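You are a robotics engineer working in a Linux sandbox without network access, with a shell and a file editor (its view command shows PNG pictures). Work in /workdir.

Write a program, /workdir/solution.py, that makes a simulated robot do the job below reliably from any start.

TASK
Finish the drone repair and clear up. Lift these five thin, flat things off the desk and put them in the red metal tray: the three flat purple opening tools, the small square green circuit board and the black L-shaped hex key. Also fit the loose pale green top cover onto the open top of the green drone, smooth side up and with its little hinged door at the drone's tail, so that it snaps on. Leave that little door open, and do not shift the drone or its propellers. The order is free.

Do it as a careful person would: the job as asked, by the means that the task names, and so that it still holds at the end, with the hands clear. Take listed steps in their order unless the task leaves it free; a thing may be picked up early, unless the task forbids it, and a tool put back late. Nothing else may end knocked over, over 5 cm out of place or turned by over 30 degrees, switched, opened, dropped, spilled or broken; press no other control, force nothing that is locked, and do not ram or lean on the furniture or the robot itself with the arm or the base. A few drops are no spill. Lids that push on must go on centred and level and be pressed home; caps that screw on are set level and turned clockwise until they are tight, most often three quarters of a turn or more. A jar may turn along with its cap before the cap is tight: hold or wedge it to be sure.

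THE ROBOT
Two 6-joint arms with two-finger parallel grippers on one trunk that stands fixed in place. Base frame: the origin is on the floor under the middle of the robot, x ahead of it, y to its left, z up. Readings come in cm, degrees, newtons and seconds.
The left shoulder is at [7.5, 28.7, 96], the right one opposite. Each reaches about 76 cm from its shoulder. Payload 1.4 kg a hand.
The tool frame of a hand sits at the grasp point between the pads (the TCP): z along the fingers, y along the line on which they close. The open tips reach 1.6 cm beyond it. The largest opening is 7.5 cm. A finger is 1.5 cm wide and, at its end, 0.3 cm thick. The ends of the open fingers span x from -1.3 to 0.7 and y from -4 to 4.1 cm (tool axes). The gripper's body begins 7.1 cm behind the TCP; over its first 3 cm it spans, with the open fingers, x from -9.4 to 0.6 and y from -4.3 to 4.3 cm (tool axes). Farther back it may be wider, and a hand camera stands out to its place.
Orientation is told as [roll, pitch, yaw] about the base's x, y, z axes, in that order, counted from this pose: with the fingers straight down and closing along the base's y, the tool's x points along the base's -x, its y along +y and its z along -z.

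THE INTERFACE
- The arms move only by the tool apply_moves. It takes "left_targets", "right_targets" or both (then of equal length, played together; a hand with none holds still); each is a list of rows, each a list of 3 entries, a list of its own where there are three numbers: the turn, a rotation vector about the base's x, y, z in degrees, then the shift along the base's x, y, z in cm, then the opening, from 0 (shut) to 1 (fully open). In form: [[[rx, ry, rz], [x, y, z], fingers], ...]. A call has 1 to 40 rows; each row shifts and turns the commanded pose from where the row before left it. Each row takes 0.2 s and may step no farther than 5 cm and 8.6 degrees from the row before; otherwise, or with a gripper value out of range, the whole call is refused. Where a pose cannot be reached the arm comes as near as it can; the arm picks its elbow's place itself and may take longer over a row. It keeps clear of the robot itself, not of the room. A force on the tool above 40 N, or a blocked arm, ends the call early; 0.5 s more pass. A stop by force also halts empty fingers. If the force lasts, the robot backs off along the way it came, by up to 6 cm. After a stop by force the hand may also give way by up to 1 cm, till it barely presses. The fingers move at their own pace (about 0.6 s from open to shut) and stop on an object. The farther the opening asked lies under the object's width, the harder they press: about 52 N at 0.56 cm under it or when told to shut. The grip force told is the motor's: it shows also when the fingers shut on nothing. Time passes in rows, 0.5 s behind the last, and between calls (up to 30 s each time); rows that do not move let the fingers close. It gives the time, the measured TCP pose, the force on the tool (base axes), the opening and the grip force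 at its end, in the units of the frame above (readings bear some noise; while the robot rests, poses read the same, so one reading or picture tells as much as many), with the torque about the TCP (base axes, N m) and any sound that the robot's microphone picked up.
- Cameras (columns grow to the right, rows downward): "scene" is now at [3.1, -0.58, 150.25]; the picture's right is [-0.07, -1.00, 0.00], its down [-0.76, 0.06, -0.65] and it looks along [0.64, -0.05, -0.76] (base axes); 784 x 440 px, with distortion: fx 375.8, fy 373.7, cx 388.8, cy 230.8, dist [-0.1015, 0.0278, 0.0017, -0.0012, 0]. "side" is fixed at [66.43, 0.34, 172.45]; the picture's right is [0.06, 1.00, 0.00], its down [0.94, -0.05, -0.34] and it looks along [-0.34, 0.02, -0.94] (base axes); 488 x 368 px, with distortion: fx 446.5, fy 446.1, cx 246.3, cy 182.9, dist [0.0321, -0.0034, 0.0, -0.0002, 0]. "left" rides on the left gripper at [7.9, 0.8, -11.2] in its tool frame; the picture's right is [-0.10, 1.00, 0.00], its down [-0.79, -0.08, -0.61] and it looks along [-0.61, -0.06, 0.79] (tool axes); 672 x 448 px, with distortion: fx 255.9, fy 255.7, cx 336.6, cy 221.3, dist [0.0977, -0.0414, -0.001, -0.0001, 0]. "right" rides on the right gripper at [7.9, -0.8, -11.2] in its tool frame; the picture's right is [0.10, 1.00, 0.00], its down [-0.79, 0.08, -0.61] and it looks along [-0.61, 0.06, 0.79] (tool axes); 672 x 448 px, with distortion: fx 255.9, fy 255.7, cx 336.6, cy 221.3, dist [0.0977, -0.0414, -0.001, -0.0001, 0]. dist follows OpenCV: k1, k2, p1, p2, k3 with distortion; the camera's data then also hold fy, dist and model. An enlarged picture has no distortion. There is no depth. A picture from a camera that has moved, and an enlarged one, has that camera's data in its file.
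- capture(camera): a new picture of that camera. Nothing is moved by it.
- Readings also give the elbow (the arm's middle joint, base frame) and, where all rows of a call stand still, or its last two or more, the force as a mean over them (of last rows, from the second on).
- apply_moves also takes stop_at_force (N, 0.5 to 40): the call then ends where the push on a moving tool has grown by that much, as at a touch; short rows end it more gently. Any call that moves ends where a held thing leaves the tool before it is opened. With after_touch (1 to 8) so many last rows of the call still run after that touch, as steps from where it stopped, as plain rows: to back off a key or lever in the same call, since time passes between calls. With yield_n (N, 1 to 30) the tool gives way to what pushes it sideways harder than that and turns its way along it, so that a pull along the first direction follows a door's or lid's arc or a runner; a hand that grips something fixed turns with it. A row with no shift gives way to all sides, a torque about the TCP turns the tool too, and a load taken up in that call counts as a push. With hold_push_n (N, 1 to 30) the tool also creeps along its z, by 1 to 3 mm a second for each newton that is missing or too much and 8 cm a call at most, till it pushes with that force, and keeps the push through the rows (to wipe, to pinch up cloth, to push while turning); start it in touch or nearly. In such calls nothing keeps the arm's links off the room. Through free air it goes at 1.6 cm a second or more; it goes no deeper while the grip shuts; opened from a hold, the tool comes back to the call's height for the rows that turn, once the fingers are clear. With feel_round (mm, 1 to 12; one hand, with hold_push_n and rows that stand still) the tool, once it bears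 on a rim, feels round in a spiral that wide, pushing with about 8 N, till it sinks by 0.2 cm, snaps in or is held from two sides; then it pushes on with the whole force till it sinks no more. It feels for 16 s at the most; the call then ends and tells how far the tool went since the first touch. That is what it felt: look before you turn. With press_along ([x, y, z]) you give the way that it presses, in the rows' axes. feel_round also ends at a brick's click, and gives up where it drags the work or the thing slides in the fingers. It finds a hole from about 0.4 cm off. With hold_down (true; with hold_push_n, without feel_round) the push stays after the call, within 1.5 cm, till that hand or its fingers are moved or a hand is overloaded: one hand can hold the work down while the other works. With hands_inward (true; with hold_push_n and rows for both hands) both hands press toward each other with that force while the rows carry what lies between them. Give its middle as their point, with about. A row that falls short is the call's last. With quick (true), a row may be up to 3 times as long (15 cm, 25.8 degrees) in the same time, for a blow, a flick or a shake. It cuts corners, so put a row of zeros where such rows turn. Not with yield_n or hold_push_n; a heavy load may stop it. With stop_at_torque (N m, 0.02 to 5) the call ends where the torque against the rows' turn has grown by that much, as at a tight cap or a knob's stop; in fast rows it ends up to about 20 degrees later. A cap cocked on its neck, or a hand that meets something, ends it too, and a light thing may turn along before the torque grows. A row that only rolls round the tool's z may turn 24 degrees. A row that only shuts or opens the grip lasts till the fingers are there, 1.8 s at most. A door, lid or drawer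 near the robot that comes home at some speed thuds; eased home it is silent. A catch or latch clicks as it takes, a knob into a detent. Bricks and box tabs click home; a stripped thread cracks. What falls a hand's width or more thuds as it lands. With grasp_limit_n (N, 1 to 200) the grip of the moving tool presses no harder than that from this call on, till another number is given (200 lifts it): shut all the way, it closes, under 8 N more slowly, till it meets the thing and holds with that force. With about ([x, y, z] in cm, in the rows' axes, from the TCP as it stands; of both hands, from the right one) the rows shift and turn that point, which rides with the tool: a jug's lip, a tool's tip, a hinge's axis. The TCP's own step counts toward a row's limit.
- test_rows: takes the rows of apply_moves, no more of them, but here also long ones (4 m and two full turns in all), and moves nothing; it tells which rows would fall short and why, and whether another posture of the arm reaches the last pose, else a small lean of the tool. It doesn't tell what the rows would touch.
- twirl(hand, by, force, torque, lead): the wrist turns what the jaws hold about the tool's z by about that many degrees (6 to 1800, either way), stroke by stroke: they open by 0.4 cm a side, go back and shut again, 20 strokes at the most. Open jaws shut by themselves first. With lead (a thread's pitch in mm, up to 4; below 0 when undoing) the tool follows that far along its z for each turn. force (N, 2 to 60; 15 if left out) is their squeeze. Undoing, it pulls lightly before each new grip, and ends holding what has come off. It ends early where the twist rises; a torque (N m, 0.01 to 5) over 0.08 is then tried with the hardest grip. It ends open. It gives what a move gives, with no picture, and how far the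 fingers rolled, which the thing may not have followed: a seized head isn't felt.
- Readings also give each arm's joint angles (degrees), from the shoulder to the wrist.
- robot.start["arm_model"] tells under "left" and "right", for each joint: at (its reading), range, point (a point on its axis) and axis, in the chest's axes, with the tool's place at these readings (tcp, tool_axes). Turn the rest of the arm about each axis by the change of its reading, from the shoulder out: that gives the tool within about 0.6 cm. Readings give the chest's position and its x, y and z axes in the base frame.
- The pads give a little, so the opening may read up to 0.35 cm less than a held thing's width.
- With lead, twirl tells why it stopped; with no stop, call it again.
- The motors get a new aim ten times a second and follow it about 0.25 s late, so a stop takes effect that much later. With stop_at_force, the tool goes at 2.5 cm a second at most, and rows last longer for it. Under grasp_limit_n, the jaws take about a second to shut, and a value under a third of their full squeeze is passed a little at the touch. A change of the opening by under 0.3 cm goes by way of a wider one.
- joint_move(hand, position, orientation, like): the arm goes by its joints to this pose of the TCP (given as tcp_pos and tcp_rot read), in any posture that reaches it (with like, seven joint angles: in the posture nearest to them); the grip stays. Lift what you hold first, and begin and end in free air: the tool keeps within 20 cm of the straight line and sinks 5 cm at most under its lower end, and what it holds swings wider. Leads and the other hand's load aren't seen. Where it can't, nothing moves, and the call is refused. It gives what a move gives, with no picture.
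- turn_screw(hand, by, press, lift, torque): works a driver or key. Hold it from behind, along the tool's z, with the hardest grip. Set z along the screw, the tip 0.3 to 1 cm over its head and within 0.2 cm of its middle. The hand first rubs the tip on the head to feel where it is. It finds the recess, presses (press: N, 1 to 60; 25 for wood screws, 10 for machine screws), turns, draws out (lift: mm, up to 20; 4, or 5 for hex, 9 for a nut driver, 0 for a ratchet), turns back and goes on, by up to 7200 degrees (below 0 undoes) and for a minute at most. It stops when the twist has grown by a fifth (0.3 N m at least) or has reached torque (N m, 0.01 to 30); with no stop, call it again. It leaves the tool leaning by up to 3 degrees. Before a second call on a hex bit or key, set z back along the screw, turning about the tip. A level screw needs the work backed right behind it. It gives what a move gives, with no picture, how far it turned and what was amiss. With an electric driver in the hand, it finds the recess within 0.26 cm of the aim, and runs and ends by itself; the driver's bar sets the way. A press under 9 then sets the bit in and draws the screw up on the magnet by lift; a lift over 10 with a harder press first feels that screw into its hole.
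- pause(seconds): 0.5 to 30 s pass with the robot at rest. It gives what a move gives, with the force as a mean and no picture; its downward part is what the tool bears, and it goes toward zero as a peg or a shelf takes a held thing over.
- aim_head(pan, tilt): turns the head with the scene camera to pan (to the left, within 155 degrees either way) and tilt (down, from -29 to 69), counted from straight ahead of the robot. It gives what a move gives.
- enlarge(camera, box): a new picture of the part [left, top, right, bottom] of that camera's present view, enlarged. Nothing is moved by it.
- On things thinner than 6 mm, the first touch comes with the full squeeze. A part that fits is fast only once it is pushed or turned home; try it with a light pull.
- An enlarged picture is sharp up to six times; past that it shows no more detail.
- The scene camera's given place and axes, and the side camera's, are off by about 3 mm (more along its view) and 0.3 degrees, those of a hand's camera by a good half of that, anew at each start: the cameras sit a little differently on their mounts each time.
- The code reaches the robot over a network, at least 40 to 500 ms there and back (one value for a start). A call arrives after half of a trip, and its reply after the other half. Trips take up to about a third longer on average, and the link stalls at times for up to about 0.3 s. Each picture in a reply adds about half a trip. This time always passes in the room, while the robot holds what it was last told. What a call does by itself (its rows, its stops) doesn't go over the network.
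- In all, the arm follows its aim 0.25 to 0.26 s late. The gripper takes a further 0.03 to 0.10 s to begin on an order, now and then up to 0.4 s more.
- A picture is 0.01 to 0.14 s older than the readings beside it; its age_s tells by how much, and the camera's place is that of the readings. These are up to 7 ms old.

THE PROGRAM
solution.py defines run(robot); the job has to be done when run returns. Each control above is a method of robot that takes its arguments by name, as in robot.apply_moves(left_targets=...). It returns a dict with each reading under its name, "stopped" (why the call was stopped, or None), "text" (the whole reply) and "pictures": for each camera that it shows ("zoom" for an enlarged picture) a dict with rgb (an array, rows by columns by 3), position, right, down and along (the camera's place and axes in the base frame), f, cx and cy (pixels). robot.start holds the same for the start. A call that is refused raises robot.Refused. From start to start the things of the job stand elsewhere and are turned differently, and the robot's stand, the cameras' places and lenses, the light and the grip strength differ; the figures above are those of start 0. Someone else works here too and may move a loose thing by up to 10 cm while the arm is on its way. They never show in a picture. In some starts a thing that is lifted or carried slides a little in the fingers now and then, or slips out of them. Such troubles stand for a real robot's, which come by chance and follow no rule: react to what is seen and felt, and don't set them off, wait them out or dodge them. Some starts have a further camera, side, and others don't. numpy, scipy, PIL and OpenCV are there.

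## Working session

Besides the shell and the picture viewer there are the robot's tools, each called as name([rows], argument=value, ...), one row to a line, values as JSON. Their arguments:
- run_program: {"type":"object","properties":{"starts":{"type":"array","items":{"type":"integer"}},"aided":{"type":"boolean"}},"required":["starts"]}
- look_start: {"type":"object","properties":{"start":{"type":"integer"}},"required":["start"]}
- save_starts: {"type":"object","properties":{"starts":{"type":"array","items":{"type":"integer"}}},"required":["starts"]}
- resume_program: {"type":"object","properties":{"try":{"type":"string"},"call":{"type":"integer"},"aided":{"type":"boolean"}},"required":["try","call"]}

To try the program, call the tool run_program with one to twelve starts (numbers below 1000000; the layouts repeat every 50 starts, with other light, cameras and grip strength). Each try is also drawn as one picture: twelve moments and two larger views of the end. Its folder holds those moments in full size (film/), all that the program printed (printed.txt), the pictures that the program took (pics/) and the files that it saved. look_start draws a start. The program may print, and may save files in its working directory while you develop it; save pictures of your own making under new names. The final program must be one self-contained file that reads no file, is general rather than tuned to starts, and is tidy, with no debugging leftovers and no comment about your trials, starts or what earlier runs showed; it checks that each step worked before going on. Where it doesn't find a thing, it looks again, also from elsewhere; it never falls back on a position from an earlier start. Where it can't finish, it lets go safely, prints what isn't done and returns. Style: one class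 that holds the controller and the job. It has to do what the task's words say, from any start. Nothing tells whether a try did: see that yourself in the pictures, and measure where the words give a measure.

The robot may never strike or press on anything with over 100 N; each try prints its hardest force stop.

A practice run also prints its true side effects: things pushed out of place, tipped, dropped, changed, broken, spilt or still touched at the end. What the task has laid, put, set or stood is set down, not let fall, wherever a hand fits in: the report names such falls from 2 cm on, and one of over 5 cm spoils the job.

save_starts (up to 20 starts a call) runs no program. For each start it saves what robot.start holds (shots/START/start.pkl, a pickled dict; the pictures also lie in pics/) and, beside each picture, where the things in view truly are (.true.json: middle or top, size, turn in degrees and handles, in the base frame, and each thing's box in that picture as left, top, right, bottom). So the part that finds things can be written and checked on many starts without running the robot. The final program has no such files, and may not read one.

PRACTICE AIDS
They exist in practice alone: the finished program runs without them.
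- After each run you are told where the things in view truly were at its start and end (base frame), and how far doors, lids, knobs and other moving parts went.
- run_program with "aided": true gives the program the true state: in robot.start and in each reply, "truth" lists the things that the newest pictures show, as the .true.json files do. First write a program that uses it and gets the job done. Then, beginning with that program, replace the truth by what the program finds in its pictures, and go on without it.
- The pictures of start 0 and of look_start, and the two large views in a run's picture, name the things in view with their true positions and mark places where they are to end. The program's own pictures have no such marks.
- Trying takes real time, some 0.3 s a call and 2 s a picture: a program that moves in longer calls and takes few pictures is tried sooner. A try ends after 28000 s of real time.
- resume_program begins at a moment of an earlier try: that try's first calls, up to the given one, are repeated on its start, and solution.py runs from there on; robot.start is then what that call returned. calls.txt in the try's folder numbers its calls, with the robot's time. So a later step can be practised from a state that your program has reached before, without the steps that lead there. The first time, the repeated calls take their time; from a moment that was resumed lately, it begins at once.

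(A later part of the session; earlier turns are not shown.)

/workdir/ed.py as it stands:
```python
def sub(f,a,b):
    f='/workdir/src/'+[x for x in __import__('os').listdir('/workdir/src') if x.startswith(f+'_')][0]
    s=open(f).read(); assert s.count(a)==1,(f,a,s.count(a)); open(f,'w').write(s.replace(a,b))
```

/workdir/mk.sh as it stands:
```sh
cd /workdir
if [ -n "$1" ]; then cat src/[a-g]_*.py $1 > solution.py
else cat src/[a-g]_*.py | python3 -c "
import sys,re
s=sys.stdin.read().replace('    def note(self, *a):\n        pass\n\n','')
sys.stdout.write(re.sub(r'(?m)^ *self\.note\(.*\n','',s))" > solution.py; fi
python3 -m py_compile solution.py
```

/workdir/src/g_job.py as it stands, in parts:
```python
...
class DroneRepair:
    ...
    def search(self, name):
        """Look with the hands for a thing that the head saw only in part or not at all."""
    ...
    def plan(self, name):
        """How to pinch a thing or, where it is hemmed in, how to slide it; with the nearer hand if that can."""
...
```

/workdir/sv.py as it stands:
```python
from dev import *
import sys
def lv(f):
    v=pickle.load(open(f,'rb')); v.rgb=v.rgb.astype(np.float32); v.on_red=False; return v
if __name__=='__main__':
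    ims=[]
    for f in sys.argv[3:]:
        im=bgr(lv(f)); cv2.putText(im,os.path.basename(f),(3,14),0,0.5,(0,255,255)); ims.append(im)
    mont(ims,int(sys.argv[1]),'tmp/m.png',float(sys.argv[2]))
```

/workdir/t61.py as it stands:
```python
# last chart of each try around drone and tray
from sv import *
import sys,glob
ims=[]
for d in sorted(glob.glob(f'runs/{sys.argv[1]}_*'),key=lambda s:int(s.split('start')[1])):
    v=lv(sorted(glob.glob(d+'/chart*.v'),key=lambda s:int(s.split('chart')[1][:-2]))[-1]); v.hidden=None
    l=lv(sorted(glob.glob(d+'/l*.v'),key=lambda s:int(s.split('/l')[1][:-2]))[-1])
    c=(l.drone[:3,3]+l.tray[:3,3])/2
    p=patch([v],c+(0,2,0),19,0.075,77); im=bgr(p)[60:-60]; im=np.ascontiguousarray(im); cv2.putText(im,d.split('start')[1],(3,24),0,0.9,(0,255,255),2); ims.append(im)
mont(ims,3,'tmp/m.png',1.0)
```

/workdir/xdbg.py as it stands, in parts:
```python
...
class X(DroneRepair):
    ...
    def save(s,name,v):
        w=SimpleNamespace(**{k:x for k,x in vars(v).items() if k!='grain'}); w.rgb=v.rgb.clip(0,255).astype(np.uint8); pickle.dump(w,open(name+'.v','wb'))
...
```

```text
truly, at the start (base frame, cm): hex key middle [35.9, -27.7, 75.2], turned -4.0 degrees; red battery tray top [44.5, -3.8, 75.2], turned 13.0 degrees; wide opening wedge middle [36.7, -17.2, 75.2], turned 132.0 degrees; pry tool middle [45.8, -19.2, 75.2], turned 13.0 degrees; steel case opener middle [32.6, -35.5, 75.2], turned 37.0 degrees; spare motor board middle [48.4, -27.2, 75.1], turned -90.0 degrees; camera drone middle [45.5, 11.5, 77.0], turned -94.0 degrees; rear right motor middle [36.8, 2.8, 77.4], turned to 0.3 degrees (shut 0.0, open 360.0); rear right second propeller blade middle [36.4, -0.5, 78.0], turned to -0.1 degrees (shut 0.0, open 360.0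); rear right first propeller blade middle [39.5, 2.8, 78.0], turned to 4.8 degrees (shut 0.0, open 360.0); rear right drone arm middle [38.2, 4.8, 76.5], turned to 0.0 degrees (shut 0.0, open 100.0); chipped propeller blade middle [36.0, 18.2, 78.1], turned to -0.0 degrees (shut 0.0, open 360.0); rear left first propeller blade middle [38.0, 18.3, 78.0], turned to 0.0 degrees (shut 0.0, open 360.0); rear left motor middle [37.3, 21.0, 77.4], turned to 0.0 degrees (shut 0.0, open 360.0); rear left drone arm middle [38.5, 19.0, 76.5], turned to 0.0 degrees (shut 0.0, open 100.0); front right motor middle [49.5, 2.7, 79.5], turned to 0.0 degrees (shut 0.0, open 360.0)
truly, at the end (base frame, cm): hex key middle [46.8, -3.4, 75.4], turned -83.0 degrees; red battery tray top [44.5, -3.8, 75.2], turned 13.0 degrees; wide opening wedge middle [43.0, -3.7, 75.4], turned 17.0 degrees; pry tool middle [46.3, -1.8, 75.4], turned -172.0 degrees; steel case opener middle [44.9, -6.1, 75.8], turned 117.0 degrees; spare motor board middle [43.4, -2.1, 75.7], turned -165.0 degrees; camera drone middle [45.3, 11.4, 77.0], turned -94.0 degrees; chipped propeller blade middle [35.7, 18.1, 78.1], turned to 0.2 degrees (shut 0.0, open 360.0); rear left first propeller blade middle [37.8, 18.2, 78.0], turned to 0.8 degrees (shut 0.0, open 360.0); rear left drone arm middle [38.2, 18.8, 76.5], turned to 0.0 degrees (shut 0.0, open 100.0); battery door middle [39.1, 11.9, 79.5], turned to 0.1 degrees (shut 75.0, open 0.0); screw of the front left first propeller blade middle [50.1, 20.7, 80.1], turned -97.0 degrees; front left first propeller blade middle [48.6, 18.5, 80.0], turned to 0.5 degrees (shut 0.0, open 360.0); front left motor middle [49.9, 20.3, 79.5], turned to 0.2 degrees (shut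 0.0, open 360.0); screw of the front left second propeller blade middle [50.3, 19.7, 80.3], turned -97.0 degrees; front left second propeller blade middle [48.4, 17.6, 80.2], turned to 0.3 degrees (shut 0.0, open 360.0)
truly, parts that move: rear right motor turns from 0 (shut) to 360 (open) degrees: 0.3 at the start, 0.3 to 0.3 on the way, 0.3 at the end; rear right second propeller blade turns from 0 (shut) to 360 (open) degrees: -0.1 at the start, -0.1 to -0.1 on the way, -0.1 at the end; rear right first propeller blade turns from 0 (shut) to 360 (open) degrees: 4.8 at the start, 4.8 to 4.8 on the way, 4.8 at the end; rear right drone arm turns from 0 (shut) to 100 (open) degrees: 0 at the start, 0 to 0 on the way, 0 at the end; chipped propeller blade turns from 0 (shut) to 360 (open) degrees: -0 at the start, -0 to 0.2 on the way, 0.2 at the end; rear left first propeller blade turns from 0 (shut) to 360 (open) degrees: 0 at the start, 0 to 0.8 on the way, 0.8 at the end; rear left motor turns from 0 (shut) to 360 (open) degrees: 0 at the start, 0 to 0.6 on the way, 0.6 at the end; rear left drone arm turns from 0 (shut) to 100 (open) degrees: 0 at the start, 0 to 0 on the way, 0 at the end
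Done: the five things are in the tray and the cover is on the drone.
snapped True t 344.4 cpu 52

start 121: the program ran to its end; ended at 390 s after 251 calls; force stops 0; side effects: none; picture: runs/052_start121/film.png
truly, at the start (base frame, cm): hex key middle [41.7, -20.3, 75.2], turned 99.0 degrees; red battery tray top [58.3, -2.1, 75.2], turned -8.0 degrees; wide opening wedge middle [54.7, -27.5, 75.2], turned 179.0 degrees; pry tool middle [59.7, -16.8, 75.2], turned 157.0 degrees; steel case opener middle [47.2, -7.6, 75.2], turned -100.0 degrees; spare motor board middle [49.1, -29.7, 75.1], turned -16.0 degrees; camera drone middle [52.3, 12.3, 77.0], turned -70.0 degrees; chipped propeller blade middle [40.8, 14.4, 78.1], turned to -0.0 degrees (shut 0.0, open 360.0); rear left first propeller blade middle [42.5, 15.3, 78.0], turned to 0.0 degrees (shut 0.0, open 360.0); rear left motor middle [40.8, 17.4, 77.4], turned to 0.0 degrees (shut 0.0, open 360.0); rear left drone arm middle [42.7, 16.1, 76.5], turned to 0.0 degrees (shut 0.0, open 100.0); rear right motor middle [48.0, 0.8, 77.4], turned to 0.0 degrees (shut 0.0, open 360.0); rear right drone arm middle [48.4, 3.2, 76.5], turned to 0.0 degrees (shut 0.0, open 100.0); rear right second propeller blade middle [49.0, -2.4, 78.0], turned to -0.0 degrees (shut 0.0, open 360.0); rear right first propeller blade middle [50.6, 1.7, 78.0], turned to 0.0 degrees (shut 0.0, open 360.0); front left second propeller blade middle [52.5, 19.2, 80.2], turned to 0.0 degrees (shut 0.0, open 360.0)
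truly, at the end (base frame, cm): hex key middle [56.1, -0.5, 75.4], turned 39.0 degrees; red battery tray top [58.3, -2.0, 75.2], turned -8.0 degrees; wide opening wedge middle [58.5, -3.1, 75.4], turned 133.0 degrees; pry tool middle [59.7, -3.4, 75.6], turned 133.0 degrees; steel case opener middle [58.1, -0.1, 75.8], turned -57.0 degrees; spare motor board middle [57.7, -4.2, 75.9], turned -71.0 degrees; camera drone middle [52.5, 12.2, 77.0], turned -70.0 degrees; rear left motor middle [41.1, 17.5, 77.4], turned to 0.0 degrees (shut 0.0, open 360.0); chipped propeller blade middle [41.0, 14.5, 78.1], turned to 0.0 degrees (shut 0.0, open 360.0); rear left first propeller blade middle [42.8, 15.4, 78.0], turned to -0.0 degrees (shut 0.0, open 360.0)
truly, parts that move: chipped propeller blade turns from 0 (shut) to 360 (open) degrees: -0 at the start, -0 to -0 on the way, 0 at the end; rear left first propeller blade turns from 0 (shut) to 360 (open) degrees: 0 at the start, 0 to 0 on the way, -0 at the end; rear left motor turns from 0 (shut) to 360 (open) degrees: 0 at the start, 0 to 0 on the way, 0 at the end; rear left drone arm turns from 0 (shut) to 100 (open) degrees: 0 at the start, 0 to 0 on the way, 0 at the end; rear right motor turns from 0 (shut) to 360 (open) degrees: 0 at the start, 0 to 0 on the way, 0 at the end; rear right drone arm turns from 0 (shut) to 100 (open) degrees: 0 at the start, 0 to 0 on the way, 0 at the end; rear right second propeller blade turns from 0 (shut) to 360 (open) degrees: -0 at the start, -0 to -0 on the way, -0 at the end; rear right first propeller blade turns from 0 (shut) to 360 (open) degrees: 0 at the start, 0 to 0 on the way, 0 at the end
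Done: the five things are in the tray and the cover is on the drone.
snapped True t 387.0 cpu 51

start 122: the program ran to its end; ended at 412 s after 272 calls; force stops 0; side effects: none; picture: runs/052_start122/film.png
truly, at the start (base frame, cm): hex key middle [37.0, -13.2, 75.2], turned 97.0 degrees; red battery tray top [52.3, -2.3, 75.2], turned -162.0 degrees; wide opening wedge middle [48.5, -17.0, 75.2], turned -168.0 degrees; pry tool middle [45.4, -27.3, 75.2], turned -147.0 degrees; steel case opener middle [56.3, -22.2, 75.2], turned 116.0 degrees; spare motor board middle [38.3, -26.0, 75.1], turned -111.0 degrees; camera drone middle [46.0, 18.3, 77.0], turned 97.0 degrees; front left motor middle [43.2, 8.7, 79.5], turned to -0.0 degrees (shut 0.0, open 360.0); front left first propeller blade middle [44.2, 10.7, 80.0], turned to 0.0 degrees (shut 0.0, open 360.0); front left second propeller blade middle [44.2, 11.6, 80.2], turned to 0.0 degrees (shut 0.0, open 360.0); front left drone arm middle [43.5, 10.1, 78.1], turned to 0.0 degrees (shut 0.0, open 100.0); drone camera middle [39.7, 16.9, 77.1], turned to 0.0 degrees (shut 0.0, open -85.0); front right first propeller blade middle [37.9, 25.2, 80.1], turned to -0.0 degrees (shut 0.0, open 360.0); front right motor middle [40.3, 26.1, 79.5], turned to 0.0 degrees (shut 0.0, open 360.0); front right drone arm middle [41.1, 24.8, 78.1], turned to 0.0 degrees (shut 0.0, open 100.0); front right second propeller blade middle [39.3, 29.1, 80.1], turned to -0.0 degrees (shut 0.0, open 360.0)
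truly, at the end (base frame, cm): hex key middle [52.5, -2.4, 75.4], turned -108.0 degrees; red battery tray top [52.3, -2.3, 75.2], turned -162.0 degrees; wide opening wedge middle [53.5, -1.7, 75.4], turned -13.0 degrees; pry tool middle [51.4, -3.3, 75.7], turned -28.0 degrees; steel case opener middle [51.3, 1.0, 75.8], turned 128.0 degrees; spare motor board middle [52.0, -3.9, 76.0], turned -69.0 degrees; camera drone middle [46.1, 18.4, 77.0], turned 98.0 degrees; front right second propeller blade middle [39.2, 29.1, 80.1], turned to 0.1 degrees (shut 0.0, open 360.0); screw of the front right second propeller blade middle [39.6, 26.5, 80.2], turned 95.0 degrees; front right first propeller blade middle [37.9, 25.1, 80.1], turned to -0.1 degrees (shut 0.0, open 360.0); screw of the front right first propeller blade middle [40.3, 25.9, 80.2], turned 95.0 degrees; front right motor middle [40.3, 26.1, 79.5], turned to 0.1 degrees (shut 0.0, open 360.0); front right drone arm middle [41.1, 24.8, 78.1], turned to 0.0 degrees (shut 0.0, open 100.0); rear right first propeller blade middle [50.0, 28.3, 78.0], turned to 0.8 degrees (shut 0.0, open 360.0); rear right second propeller blade middle [52.4, 32.0, 78.0], turned to -0.3 degrees (shut 0.0, open 360.0); screw of the rear right second propeller blade middle [52.3, 29.3, 78.1], turned 95.0 degrees
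truly, parts that move: front left motor turns from 0 (shut) to 360 (open) degrees: -0 at the start, -0 to 0.1 on the way, 0.1 at the end; front left first propeller blade turns from 0 (shut) to 360 (open) degrees: 0 at the start, 0 to 0.5 on the way, 0.5 at the end; front left second propeller blade turns from 0 (shut) to 360 (open) degrees: 0 at the start, 0 to 0.2 on the way, 0.2 at the end; front left drone arm turns from 0 (shut) to 100 (open) degrees: 0 at the start, 0 to 0.1 on the way, 0 at the end; drone camera turns from 0 (shut) to -85 (open) degrees: 0 at the start, 0 to 0 on the way, 0 at the end; front right first propeller blade turns from 0 (shut) to 360 (open) degrees: -0 at the start, -0.1 to -0 on the way, -0.1 at the end; front right motor turns from 0 (shut) to 360 (open) degrees: 0 at the start, 0 to 0.1 on the way, 0.1 at the end; front right drone arm turns from 0 (shut) to 100 (open) degrees: 0 at the start, 0 to 0.3 on the way, 0 at the end
Setback: the right arm stopped in row 3 (right hand): the held thing left the tool; the commanded pose is now the measured one
Done: the five things are in the tray and the cover is on the drone.
snapped True t 410.9 cpu 60

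start 123: the program ran to its end; ended at 338 s after 237 calls; force stops 0; side effects: none; picture: runs/052_start123/film.png
truly, at the start (base frame, cm): hex key middle [37.4, -23.4, 75.2], turned 92.0 degrees; red battery tray top [51.3, -7.0, 75.2], turned 67.0 degrees; wide opening wedge middle [56.8, -21.9, 75.2], turned -150.0 degrees; pry tool middle [51.8, -28.3, 75.2], turned 11.0 degrees; steel case opener middle [43.0, -31.8, 75.2], turned 15.0 degrees; spare motor board middle [44.5, -39.1, 75.1], turned -155.0 degrees; camera drone middle [50.1, 9.6, 77.0], turned -23.0 degrees; rear left motor middle [38.5, 4.9, 77.4], turned to 0.0 degrees (shut 0.0, open 360.0); chipped propeller blade middle [40.6, 2.7, 78.1], turned to -0.0 degrees (shut 0.0, open 360.0); rear left first propeller blade middle [41.2, 4.7, 78.0], turned to 0.0 degrees (shut 0.0, open 360.0); rear left drone arm middle [40.8, 5.4, 76.5], turned to 0.0 degrees (shut 0.0, open 100.0); front left first propeller blade middle [44.5, 15.0, 80.0], turned to 0.0 degrees (shut 0.0, open 360.0); front left second propeller blade middle [45.3, 14.5, 80.2], turned to 0.0 degrees (shut 0.0, open 360.0); front left motor middle [43.3, 16.9, 79.5], turned to -0.0 degrees (shut 0.0, open 360.0); front left drone arm middle [44.4, 15.9, 78.1], turned to 0.0 degrees (shut 0.0, open 100.0); red battery tray middle [51.3, -7.0, 76.7], turned 67.0 degrees
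truly, at the end (base frame, cm): hex key middle [49.5, -10.0, 75.4], turned 142.0 degrees; red battery tray top [51.3, -7.0, 75.2], turned 67.0 degrees; wide opening wedge middle [52.3, -7.5, 75.3], turned -126.0 degrees; pry tool middle [52.3, -5.0, 75.4], turned -120.0 degrees; steel case opener middle [50.8, -6.7, 75.7], turned 85.0 degrees; spare motor board middle [49.2, -6.6, 76.1], turned -106.0 degrees; camera drone middle [50.2, 9.6, 77.0], turned -23.0 degrees; screw of the front left second propeller blade middle [44.0, 17.0, 80.3], turned -27.0 degrees; front left motor middle [43.4, 16.8, 79.5], turned to 0.0 degrees (shut 0.0, open 360.0)
truly, parts that move: rear left motor turns from 0 (shut) to 360 (open) degrees: 0 at the start, 0 to 0 on the way, 0 at the end; chipped propeller blade turns from 0 (shut) to 360 (open) degrees: -0 at the start, -0 to -0 on the way, -0 at the end; rear left first propeller blade turns from 0 (shut) to 360 (open) degrees: 0 at the start, 0 to 0 on the way, 0 at the end; rear left drone arm turns from 0 (shut) to 100 (open) degrees: 0 at the start, 0 to 0 on the way, 0 at the end; front left first propeller blade turns from 0 (shut) to 360 (open) degrees: 0 at the start, 0 to 0 on the way, 0 at the end; front left second propeller blade turns from 0 (shut) to 360 (open) degrees: 0 at the start, 0 to 0 on the way, 0 at the end; front left motor turns from 0 (shut) to 360 (open) degrees: -0 at the start, -0 to -0 on the way, 0 at the end; front left drone arm turns from 0 (shut) to 100 (open) degrees: 0 at the start, 0 to 0 on the way, 0 at the end
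Done: the five things are in the tray and the cover is on the drone.
snapped True t 336.2 cpu 47

start 125: the program ran to its end; ended at 415 s after 289 calls; force stops 0; side effects: none; picture: runs/052_start125/film.png
truly, at the start (base frame, cm): hex key middle [44.1, -24.1, 75.2], turned 3.0 degrees; red battery tray top [51.4, -3.9, 75.2], turned -99.0 degrees; wide opening wedge middle [44.8, -15.1, 75.2], turned 7.0 degrees; pry tool middle [56.2, -18.1, 75.2], turned 166.0 degrees; steel case opener middle [51.8, -33.1, 75.2], turned -115.0 degrees; spare motor board middle [42.0, -29.4, 75.1], turned 122.0 degrees; camera drone middle [46.6, 13.8, 77.0], turned 96.0 degrees; front left motor middle [43.5, 4.4, 79.5], turned to -0.0 degrees (shut 0.0, open 360.0); front left second propeller blade middle [44.6, 7.2, 80.2], turned to 0.0 degrees (shut 0.0, open 360.0); front left first propeller blade middle [44.6, 6.3, 80.0], turned to 0.0 degrees (shut 0.0, open 360.0); drone camera middle [40.2, 12.6, 77.1], turned to 0.0 degrees (shut 0.0, open -85.0); front left drone arm middle [43.9, 5.7, 78.1], turned to 0.0 degrees (shut 0.0, open 100.0); front right first propeller blade middle [38.7, 21.0, 80.1], turned to -0.0 degrees (shut 0.0, open 360.0); front right motor middle [41.2, 21.8, 79.5], turned to 0.0 degrees (shut 0.0, open 360.0); front right drone arm middle [41.9, 20.5, 78.1], turned to 0.0 degrees (shut 0.0, open 100.0); front right second propeller blade middle [40.2, 24.9, 80.1], turned to -0.0 degrees (shut 0.0, open 360.0)
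truly, at the end (base frame, cm): hex key middle [50.8, -2.6, 75.4], turned 10.0 degrees; red battery tray top [51.4, -3.9, 75.2], turned -99.0 degrees; wide opening wedge middle [50.5, -5.5, 75.4], turned -80.0 degrees; pry tool middle [51.1, -6.6, 75.7], turned 61.0 degrees; steel case opener middle [50.4, -2.0, 75.3], turned -87.0 degrees; spare motor board middle [53.4, -4.5, 75.9], turned 122.0 degrees; camera drone middle [46.7, 13.8, 77.0], turned 95.0 degrees; front right second propeller blade middle [40.3, 24.9, 80.1], turned to -0.2 degrees (shut 0.0, open 360.0); front right first propeller blade middle [38.8, 21.0, 80.1], turned to 0.0 degrees (shut 0.0, open 360.0); screw of the front right second propeller blade middle [40.6, 22.3, 80.2], turned 92.0 degrees; screw of the front right first propeller blade middle [41.3, 21.6, 80.2], turned 92.0 degrees; front right motor middle [41.3, 21.9, 79.5], turned to 0.0 degrees (shut 0.0, open 360.0); front right drone arm middle [42.0, 20.6, 78.1], turned to 0.0 degrees (shut 0.0, open 100.0)
truly, parts that move: front left motor turns from 0 (shut) to 360 (open) degrees: -0 at the start, -0 to -0 on the way, -0 at the end; front left second propeller blade turns from 0 (shut) to 360 (open) degrees: 0 at the start, -0.2 to 0 on the way, -0.2 at the end; front left first propeller blade turns from 0 (shut) to 360 (open) degrees: 0 at the start, -0.2 to 0 on the way, -0.2 at the end; drone camera turns from 0 (shut) to -85 (open) degrees: 0 at the start, 0 to 0 on the way, 0 at the end; front left drone arm turns from 0 (shut) to 100 (open) degrees: 0 at the start, 0 to 0 on the way, 0 at the end; front right first propeller blade turns from 0 (shut) to 360 (open) degrees: -0 at the start, -0 to -0 on the way, 0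 at the end; front right motor turns from 0 (shut) to 360 (open) degrees: 0 at the start, 0 to 0 on the way, 0 at the end; front right drone arm turns from 0 (shut) to 100 (open) degrees: 0 at the start, 0 to 0 on the way, 0 at the end
Setback: the right arm stopped in row 3 (right hand): the held thing left the tool; the commanded pose is now the measured one
Done: the five things are in the tray and the cover is on the drone.
snapped True t 414.6 cpu 58

start 127: the program ran to its end; ended at 514 s after 303 calls; force stops 0; side effects: none; picture: runs/052_start127/film.png
truly, at the start (base frame, cm): hex key middle [49.8, -23.7, 75.2], turned -3.0 degrees; red battery tray top [50.9, -9.2, 75.2], turned -155.0 degrees; wide opening wedge middle [61.4, -9.2, 75.2], turned -174.0 degrees; pry tool middle [63.0, -20.1, 75.2], turned 7.0 degrees; steel case opener middle [51.2, -28.4, 75.2], turned 66.0 degrees; spare motor board middle [44.3, -32.7, 75.1], turned -97.0 degrees; camera drone middle [52.6, 8.0, 77.0], turned -30.0 degrees; rear left motor middle [40.5, 4.7, 77.4], turned to 0.0 degrees (shut 0.0, open 360.0); chipped propeller blade middle [42.4, 2.3, 78.1], turned to -0.0 degrees (shut 0.0, open 360.0); rear left first propeller blade middle [43.2, 4.2, 78.0], turned to 0.0 degrees (shut 0.0, open 360.0); rear left drone arm middle [42.9, 4.9, 76.5], turned to 0.0 degrees (shut 0.0, open 100.0); front left first propeller blade middle [47.7, 14.1, 80.0], turned to 0.0 degrees (shut 0.0, open 360.0); front left second propeller blade middle [48.5, 13.5, 80.2], turned to 0.0 degrees (shut 0.0, open 360.0); front left motor middle [46.7, 16.1, 79.5], turned to -0.0 degrees (shut 0.0, open 360.0); front left drone arm middle [47.7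, 15.0, 78.1], turned to 0.0 degrees (shut 0.0, open 100.0); red battery tray middle [50.9, -9.2, 76.7], turned -155.0 degrees
truly, at the end (base frame, cm): hex key middle [51.2, -8.0, 75.4], turned -84.0 degrees; red battery tray top [50.9, -9.2, 75.2], turned -155.0 degrees; wide opening wedge middle [48.9, -12.2, 76.3], turned 31.0 degrees; pry tool middle [53.1, -7.4, 75.7], turned -171.0 degrees; steel case opener middle [50.4, -9.1, 75.8], turned -105.0 degrees; spare motor board middle [49.5, -8.5, 76.2], turned -73.0 degrees; camera drone middle [52.8, 8.0, 77.0], turned -30.0 degrees
truly, parts that move: rear left motor turns from 0 (shut) to 360 (open) degrees: 0 at the start, 0 to 0 on the way, 0 at the end; chipped propeller blade turns from 0 (shut) to 360 (open) degrees: -0 at the start, -0 to -0 on the way, -0 at the end; rear left first propeller blade turns from 0 (shut) to 360 (open) degrees: 0 at the start, 0 to 0 on the way, 0 at the end; rear left drone arm turns from 0 (shut) to 100 (open) degrees: 0 at the start, 0 to 0 on the way, 0 at the end; front left first propeller blade turns from 0 (shut) to 360 (open) degrees: 0 at the start, 0 to 0 on the way, 0 at the end; front left second propeller blade turns from 0 (shut) to 360 (open) degrees: 0 at the start, 0 to 0 on the way, -0 at the end; front left motor turns from 0 (shut) to 360 (open) degrees: -0 at the start, -0 to -0 on the way, 0 at the end; front left drone arm turns from 0 (shut) to 100 (open) degrees: 0 at the start, 0 to 0.1 on the way, 0 at the end
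Setback: the wedge is no longer where it was
Done: the five things are in the tray and the cover is on the drone.
snapped True t 511.7 cpu 78

start 128: the program ran to its end; ended at 385 s after 261 calls; force stops 0; side effects: none; picture: runs/052_start128/film.png
truly, at the start (base frame, cm): hex key middle [44.9, -14.9, 75.2], turned -170.0 degrees; red battery tray top [49.2, -2.5, 75.2], turned 163.0 degrees; wide opening wedge middle [46.0, -11.0, 75.2], turned 88.0 degrees; pry tool middle [57.8, -19.2, 75.2], turned -161.0 degrees; steel case opener middle [53.0, -30.8, 75.2], turned -24.0 degrees; spare motor board middle [42.3, -29.0, 75.1], turned 19.0 degrees; camera drone middle [44.5, 14.9, 77.0], turned -103.0 degrees; rear right second propeller blade middle [33.7, 4.5, 78.0], turned to -0.0 degrees (shut 0.0, open 360.0); rear right motor middle [34.6, 7.7, 77.4], turned to 0.0 degrees (shut 0.0, open 360.0); rear right first propeller blade middle [37.2, 7.0, 78.0], turned to 0.0 degrees (shut 0.0, open 360.0); rear right drone arm middle [36.2, 9.4, 76.5], turned to 0.0 degrees (shut 0.0, open 100.0); front right second propeller blade middle [47.0, 2.4, 80.1], turned to -0.0 degrees (shut 0.0, open 360.0); front right motor middle [47.1, 5.6, 79.5], turned to 0.0 degrees (shut 0.0, open 360.0); chipped propeller blade middle [36.1, 23.0, 78.1], turned to -0.0 degrees (shut 0.0, open 360.0); front right drone arm middle [46.9, 7.0, 78.1], turned to 0.0 degrees (shut 0.0, open 100.0); rear left first propeller blade middle [38.1, 22.8, 78.0], turned to 0.0 degrees (shut 0.0, open 360.0)
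truly, at the end (base frame, cm): hex key middle [51.9, -3.1, 75.4], turned -135.0 degrees; red battery tray top [49.2, -2.5, 75.2], turned 163.0 degrees; wide opening wedge middle [48.5, -0.1, 75.4], turned 121.0 degrees; pry tool middle [50.6, -3.5, 75.6], turned -48.0 degrees; steel case opener middle [49.6, -5.8, 76.0], turned -120.0 degrees; spare motor board middle [48.5, -3.8, 76.5], turned -172.0 degrees; camera drone middle [44.6, 15.0, 77.0], turned -104.0 degrees; chipped propeller blade middle [36.3, 23.3, 78.1], turned to 0.0 degrees (shut 0.0, open 360.0); rear left first propeller blade middle [38.2, 23.0, 78.0], turned to -0.3 degrees (shut 0.0, open 360.0); rear left drone arm middle [38.9, 23.6, 76.5], turned to 0.0 degrees (shut 0.0, open 100.0); battery door middle [38.5, 16.5, 79.5], turned to 0.1 degrees (shut 75.0, open 0.0); front left first propeller blade middle [49.0, 21.4, 80.0], turned to 0.0 degrees (shut 0.0, open 360.0); screw of the front left first propeller blade middle [50.9, 23.3, 80.1], turned -108.0 degrees; front left second propeller blade middle [48.7, 20.5, 80.2], turned to 0.0 degrees (shut 0.0, open 360.0); front left motor middle [50.7, 22.9, 79.5], turned to 0.0 degrees (shut 0.0, open 360.0)
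truly, parts that move: rear right second propeller blade turns from 0 (shut) to 360 (open) degrees: -0 at the start, -0 to -0 on the way, -0 at the end; rear right motor turns from 0 (shut) to 360 (open) degrees: 0 at the start, 0 to 0 on the way, 0 at the end; rear right first propeller blade turns from 0 (shut) to 360 (open) degrees: 0 at the start, 0 to 0 on the way, 0 at the end; rear right drone arm turns from 0 (shut) to 100 (open) degrees: 0 at the start, 0 to 0 on the way, 0 at the end; front right second propeller blade turns from 0 (shut) to 360 (open) degrees: -0 at the start, -0 to -0 on the way, -0 at the end; front right motor turns from 0 (shut) to 360 (open) degrees: 0 at the start, 0 to 0 on the way, 0 at the end; chipped propeller blade turns from 0 (shut) to 360 (open) degrees: -0 at the start, -0 to -0 on the way, 0 at the end; front right drone arm turns from 0 (shut) to 100 (open) degrees: 0 at the start, 0 to 0 on the way, 0 at the end
Done: the five things are in the tray and the cover is on the drone.
snapped True t 383.5 cpu 57

start 132: the program ran to its end; ended at 682 s after 387 calls; force stops 0; side effects: spare motor board was let fall 3 cm into its place; picture: runs/052_start132/film.png
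truly, at the start (base frame, cm): hex key middle [37.8, -12.6, 75.2], turned -107.0 degrees; red battery tray top [51.5, 5.9, 75.2], turned -159.0 degrees; wide opening wedge middle [54.5, -8.6, 75.2], turned -131.0 degrees; pry tool middle [51.7, -14.6, 75.2], turned 86.0 degrees; steel case opener middle [50.3, -28.8, 75.2], turned 62.0 degrees; spare motor board middle [37.2, -30.3, 75.1], turned -91.0 degrees; camera drone middle [48.5, 20.6, 77.1], turned -99.0 degrees; rear right second propeller blade middle [38.4, 9.5, 78.2], turned to -0.2 degrees (shut 0.0, open 360.0); rear right motor middle [39.0, 12.7, 77.5], turned to -0.0 degrees (shut 0.0, open 360.0); rear right first propeller blade middle [41.7, 12.3, 78.2], turned to 0.5 degrees (shut 0.0, open 360.0); rear right drone arm middle [40.6, 14.6, 76.6], turned to -0.0 degrees (shut 0.0, open 100.0); chipped propeller blade middle [39.5, 28.2, 78.0], turned to -0.2 degrees (shut 0.0, open 360.0); front right second propeller blade middle [51.8, 8.4, 80.4], turned to -0.4 degrees (shut 0.0, open 360.0); rear left first propeller blade middle [41.5, 28.1, 77.9], turned to 0.1 degrees (shut 0.0, open 360.0); front right motor middle [51.7, 11.5, 79.7], turned to 0.1 degrees (shut 0.0, open 360.0); front right drone arm middle [51.3, 12.9, 78.3], turned to 0.0 degrees (shut 0.0, open 100.0)
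truly, at the end (base frame, cm): hex key middle [50.5, 5.9, 75.4], turned -96.0 degrees; red battery tray top [51.5, 5.9, 75.2], turned -159.0 degrees; wide opening wedge middle [53.4, 2.6, 75.5], turned -88.0 degrees; pry tool middle [53.0, 3.0, 75.9], turned 136.0 degrees; steel case opener middle [52.7, 5.5, 75.5], turned 126.0 degrees; spare motor board middle [54.9, 3.7, 75.9], turned -69.0 degrees; camera drone middle [48.4, 20.7, 77.1], turned -99.0 degrees; screw of the chipped propeller blade middle [40.8, 30.5, 78.0], turned -102.0 degrees; screw of the rear left first propeller blade middle [41.6, 31.1, 78.0], turned -102.0 degrees; chipped propeller blade middle [39.4, 28.2, 78.0], turned to 0.4 degrees (shut 0.0, open 360.0); rear left motor middle [41.0, 30.9, 77.3], turned to 0.2 degrees (shut 0.0, open 360.0); rear left first propeller blade middle [41.4, 28.2, 77.9], turned to 0.6 degrees (shut 0.0, open 360.0); rear left drone arm middle [42.0, 28.7, 76.5], turned to 0.0 degrees (shut 0.0, open 100.0); battery door middle [42.2, 21.8, 79.5], turned to 0.1 degrees (shut 75.0, open 0.0); front left first propeller blade middle [52.2, 27.5, 80.0], turned to 0.4 degrees (shut 0.0, open 360.0); front left second propeller blade middle [52.0, 26.6, 80.2], turned to 0.2 degrees (shut 0.0, open 360.0)
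truly, parts that move: rear right second propeller blade turns from 0 (shut) to 360 (open) degrees: -0.2 at the start, -0.2 to 0.6 on the way, 0.6 at the end; rear right motor turns from 0 (shut) to 360 (open) degrees: -0 at the start, -0 to -0 on the way, -0 at the end; rear right first propeller blade turns from 0 (shut) to 360 (open) degrees: 0.5 at the start, 0.4 to 0.5 on the way, 0.4 at the end; rear right drone arm turns from 0 (shut) to 100 (open) degrees: -0 at the start, -0 to -0 on the way, -0 at the end; chipped propeller blade turns from 0 (shut) to 360 (open) degrees: -0.2 at the start, -0.2 to 0.4 on the way, 0.4 at the end; front right second propeller blade turns from 0 (shut) to 360 (open) degrees: -0.4 at the start, -0.4 to 0.2 on the way, 0.2 at the end; rear left first propeller blade turns from 0 (shut) to 360 (open) degrees: 0.1 at the start, 0.1 to 0.6 on the way, 0.6 at the end; front right motor turns from 0 (shut) to 360 (open) degrees: 0.1 at the start, 0.1 to 0.2 on the way, 0.2 at the end
Setback: the fingers missed the wedge
Setback: the right arm stopped in row 4 (right hand): the held thing left the tool; the commanded pose is now the measured one
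Setback: the wedge is nowhere to be seen
Setback: the wedge is nowhere to be seen
Not done: the wedge is not in the tray.
snapped True t 679.8 cpu 100

start 136: the program ran to its end; ended at 386 s after 241 calls; force stops 0; side effects: none; picture: runs/052_start136/film.png
truly, at the start (base frame, cm): hex key middle [33.1, -23.9, 75.2], turned -108.0 degrees; red battery tray top [47.5, -1.0, 75.2], turned -92.0 degrees; wide opening wedge middle [32.8, -0.7, 75.2], turned 36.0 degrees; pry tool middle [49.8, -12.2, 75.2], turned -48.0 degrees; steel case opener middle [44.8, -32.1, 75.2], turned 120.0 degrees; spare motor board middle [34.6, -39.8, 75.1], turned 69.0 degrees; camera drone middle [41.3, 14.2, 77.0], turned 96.0 degrees; front left motor middle [38.2, 4.7, 79.5], turned to -0.0 degrees (shut 0.0, open 360.0); front left second propeller blade middle [39.3, 7.6, 80.2], turned to 0.0 degrees (shut 0.0, open 360.0); front left first propeller blade middle [39.3, 6.7, 80.0], turned to 0.0 degrees (shut 0.0, open 360.0); front left drone arm middle [38.6, 6.1, 78.1], turned to 0.0 degrees (shut 0.0, open 100.0); drone camera middle [35.0, 13.0, 77.1], turned to 0.0 degrees (shut 0.0, open -85.0); front right first propeller blade middle [33.4, 21.4, 80.1], turned to -0.0 degrees (shut 0.0, open 360.0); front right motor middle [35.9, 22.2, 79.5], turned to 0.0 degrees (shut 0.0, open 360.0); front right drone arm middle [36.6, 20.9, 78.1], turned to 0.0 degrees (shut 0.0, open 100.0); front right second propeller blade middle [34.9, 25.2, 80.1], turned to -0.0 degrees (shut 0.0, open 360.0)
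truly, at the end (base frame, cm): hex key middle [48.2, 0.5, 75.4], turned -37.0 degrees; red battery tray top [47.5, -1.0, 75.2], turned -92.0 degrees; wide opening wedge middle [46.4, -2.4, 75.4], turned -120.0 degrees; pry tool middle [45.6, -0.9, 75.8], turned -55.0 degrees; steel case opener middle [48.5, -1.5, 75.8], turned 137.0 degrees; spare motor board middle [45.1, -0.6, 76.1], turned 89.0 degrees; camera drone middle [41.3, 14.1, 77.0], turned 95.0 degrees; front right second propeller blade middle [35.0, 25.2, 80.1], turned to -0.2 degrees (shut 0.0, open 360.0); screw of the front right second propeller blade middle [35.3, 22.6, 80.2], turned 92.0 degrees; front right first propeller blade middle [33.5, 21.4, 80.1], turned to -0.1 degrees (shut 0.0, open 360.0); screw of the front right first propeller blade middle [36.0, 21.9, 80.2], turned 92.0 degrees; front right motor middle [35.9, 22.2, 79.5], turned to 0.0 degrees (shut 0.0, open 360.0); front right drone arm middle [36.6, 20.9, 78.1], turned to 0.0 degrees (shut 0.0, open 100.0); rear right second propeller blade middle [48.3, 27.4, 78.0], turned to 0.2 degrees (shut 0.0, open 360.0); rear right first propeller blade middle [45.8, 23.9, 78.0], turned to -0.7 degrees (shut 0.0, open 360.0); screw of the rear right second propeller blade middle [48.0, 24.7, 78.1], turned 92.0 degrees
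truly, parts that move: front left motor turns from 0 (shut) to 360 (open) degrees: -0 at the start, -0 to -0 on the way, -0 at the end; front left second propeller blade turns from 0 (shut) to 360 (open) degrees: 0 at the start, 0 to 0.1 on the way, 0.1 at the end; front left first propeller blade turns from 0 (shut) to 360 (open) degrees: 0 at the start, 0 to 0 on the way, 0 at the end; front left drone arm turns from 0 (shut) to 100 (open) degrees: 0 at the start, 0 to 0.1 on the way, 0 at the end; drone camera turns from 0 (shut) to -85 (open) degrees: 0 at the start, 0 to 0 on the way, 0 at the end; front right first propeller blade turns from 0 (shut) to 360 (open) degrees: -0 at the start, -0.1 to -0 on the way, -0.1 at the end; front right motor turns from 0 (shut) to 360 (open) degrees: 0 at the start, 0 to 0 on the way, 0 at the end; front right drone arm turns from 0 (shut) to 100 (open) degrees: 0 at the start, 0 to 0.2 on the way, 0 at the end
Done: the five things are in the tray and the cover is on the drone.
snapped True t 382.4 cpu 52
```

```bash
cd /workdir; cp -r src tmp/src_052; python3 t61.py 052; python3 -c "
from PIL import Image
i=Image.open('tmp/m.png'); i.resize((i.width*2//3,i.height*2//3)).save('tmp/m.png')"; grep -E "wedge|berth|EVENT" runs/052_start132/log.txt | grep -v "search wedge" | cut -c1-140 | head -40
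```

```text
   9 L00 stock wedge 0.98 [53.83 -8.89 75.00 | 0.0 0.0 -46.0]
  62 L08 berth 4.05 [48.46 5.35 78.48 | -180.0 30.0 -97.0]
  80 L10 plan wedge right 52.00 -7.07 75.15 h-46 t20 s3 op3.5 cost 2.8/5.6 -> 49.85 1.62 75.89 h15 t20 s0
  88 L11 spot wedge 0.97 [53.80 -8.78 75.00 | 0.0 0.0 -45.9]
  97 L12 spot wedge 0.96 [53.76 -8.74 75.00 | 0.0 0.0 -46.1]
 100 L12 touch wedge [51.53 -6.55 76.63 | 177.1 20.4 134.3] F [-3.0, -2.7, 7.6]
 103 L12 shut wedge 0.03 [51.74 -6.54 76.76 | 176.7 20.6 134.6] F [-2.7, -1.4, 4.7]
 104 L12 SETBACK the fingers missed the wedge
 112 L12 stock wedge 0.98 [53.77 -9.89 75.00 | 0.0 0.0 -52.0]
 112 L12 plan wedge right 52.74 -8.57 75.15 h-52 t20 s3 op3.5 cost 2.8/6.0 -> 50.94 2.13 76.32 h30 t30 s0
 127 L13 spot wedge 0.97 [53.75 -9.77 75.00 | 0.0 0.0 -52.1]
 135 L14 spot wedge 0.97 [53.71 -9.73 75.00 | 0.0 0.0 -52.3]
 140 L14 touch wedge [52.40 -7.94 76.73 | 176.9 20.0 127.6] F [2.3, 2.1, 6.5]
 142 L14 shut wedge 1.60 [51.96 -8.27 76.66 | 177.7 20.2 128.3] F [-1.2, -0.9, 6.7]
 142 L15 hold wedge 1.26 [0.06 0.04 0.00 | 0.0 -0.0 0.5]
 145 L16 hold wedge 1.16 [-0.11 -0.09 -0.00 | -0.0 0.0 -1.4]
 154 L17 hold wedge 1.19 [0.03 0.13 0.00 | 0.3 -0.1 1.8]
 154 L17 berth 3.00 [50.31 1.70 78.02 | -180.0 30.0 -142.0]
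 160 L18 hold wedge 1.21 [-0.27 0.01 0.05 | 0.1 -0.0 0.5]
 164 L18 EVENT None stopped in row 4 (right hand): the held thing left the tool; the commanded pose is now the measured one 50.79 2.17 76.67
 172 L18 stock wedge 0 None
 215 L23 berth 3.22 [52.00 2.30 78.40 | -180.0 30.0 -135.0]
 260 L30 berth 3.19 [50.74 2.23 78.05 | -180.0 30.0 -173.0]
 313 L37 berth 13.08 [54.08 3.38 80.31 | -180.0 30.0 -157.0]
 401 L48 EVENT snap None 48.80 20.58 80.05 h-12 t0 s0
 417 L50 in tray wedge 0.26 [53.96 1.64 75.80 | 180.0 0.0 -4.0]
 422 L51 in tray wedge 0 None
 427 L52 in tray wedge 0.30 [50.16 2.26 75.80 | 0.0 0.0 19.7]
 449 L55 in tray wedge 0.35 [48.69 2.99 75.80 | 0.0 0.0 144.0]
 456 L56 in tray wedge 0.26 [48.82 1.91 75.80 | 180.0 0.0 25.9]
 464 L57 in tray wedge 0.04 [54.95 2.18 75.80 | 0.0 0.0 0.0]
 517 L64 in tray wedge 0.19 [48.77 1.02 75.80 | 0.0 0.0 29.8]
 524 L65 in tray wedge 0.30 [49.92 1.66 75.80 | 0.0 0.0 49.2]
 532 L66 in tray wedge 0.10 [49.45 1.67 75.80 | 0.0 0.0 28.6]
 532 L66 SETBACK the wedge is nowhere to be seen
 540 L66 stock wedge 0 None
 554 L67 in tray wedge 0.25 [53.94 1.76 75.80 | 180.0 0.0 -4.9]
 562 L68 in tray wedge 0 None
 566 L69 in tray wedge 0.25 [49.39 1.77 75.80 | 180.0 0.0 23.2]
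 589 L72 in tray wedge 0.34 [48.77 2.88 75.80 | 180.0 0.0 132.1]
```

View /workdir/tmp/m.png

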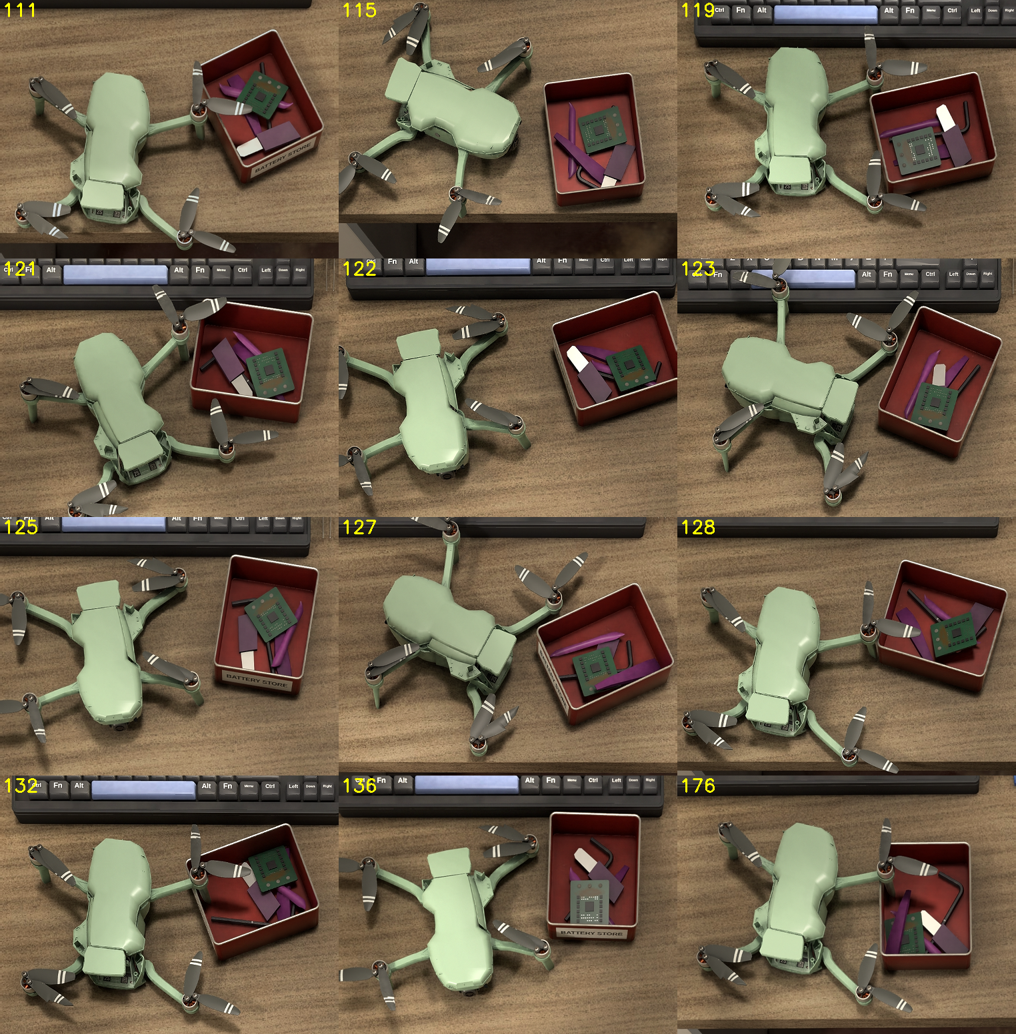

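```bash
cd /workdir; cat > tmp/e4.py <<'E'
from ed import sub
sub('g','''        self.stowed = {}                                       # poses in the tray's frame
''','''        self.last_touched = None                               # the thing to look for first if it is not seen
        self.stowed = {}                                       # poses in the tray's frame
''')
sub('g','''            self.holds[name].append(plan.hold)
''','''            self.holds[name].append(plan.hold)
            self.last_touched = name
''')
sub('g','''                return self.failures[name] // 2, -1 if self.holds[name] else 3
''','''                return -1 if name == self.last_touched else self.failures[name] // 2, 3
''')
sub('g','''                self.failures[name] += 2
                self.search(name)
''','''                self.failures[name] += 2
                self.last_touched = None
                self.search(name)
''')
E
PYTHONPATH=. python3 tmp/e4.py; sh mk.sh xdbg.py; grep -B3 "SETBACK" runs/052_start176/log.txt runs/052_start127/log.txt -h | cut -c1-130
```

```text
 127 L15 plan case opener right 52.46 -26.25 75.06 h-10 t10 s0 op4.0 cost 1.1/4.2 -> 44.20 2.32 76.71 h90 t20 s0
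 133 L16 spot case opener 0.94 [52.83 -26.38 75.00 | 0.0 0.0 168.7]
 143 L17 spot case opener -0.00 [52.83 -26.38 75.00 | 0.0 0.0 168.7]
 143 L17 SETBACK the case opener is no longer where it was
--
 180 L24 spot wedge 0.71 [61.60 -9.25 75.00 | 0.0 0.0 -90.0]
 193 L24 drag [ -6.5  -11.26   0.  ] [ -6.44 -11.45  -0.  ] 62.33 -10.55 75.60 h-89 t-16 s14 -> 55.92 -21.90 75.22 h-87 t-20 s16 l
 197 L25 spot wedge -0.00 [55.16 -20.69 75.00 | 0.0 0.0 -90.0]
 197 L25 SETBACK the wedge is no longer where it was
```

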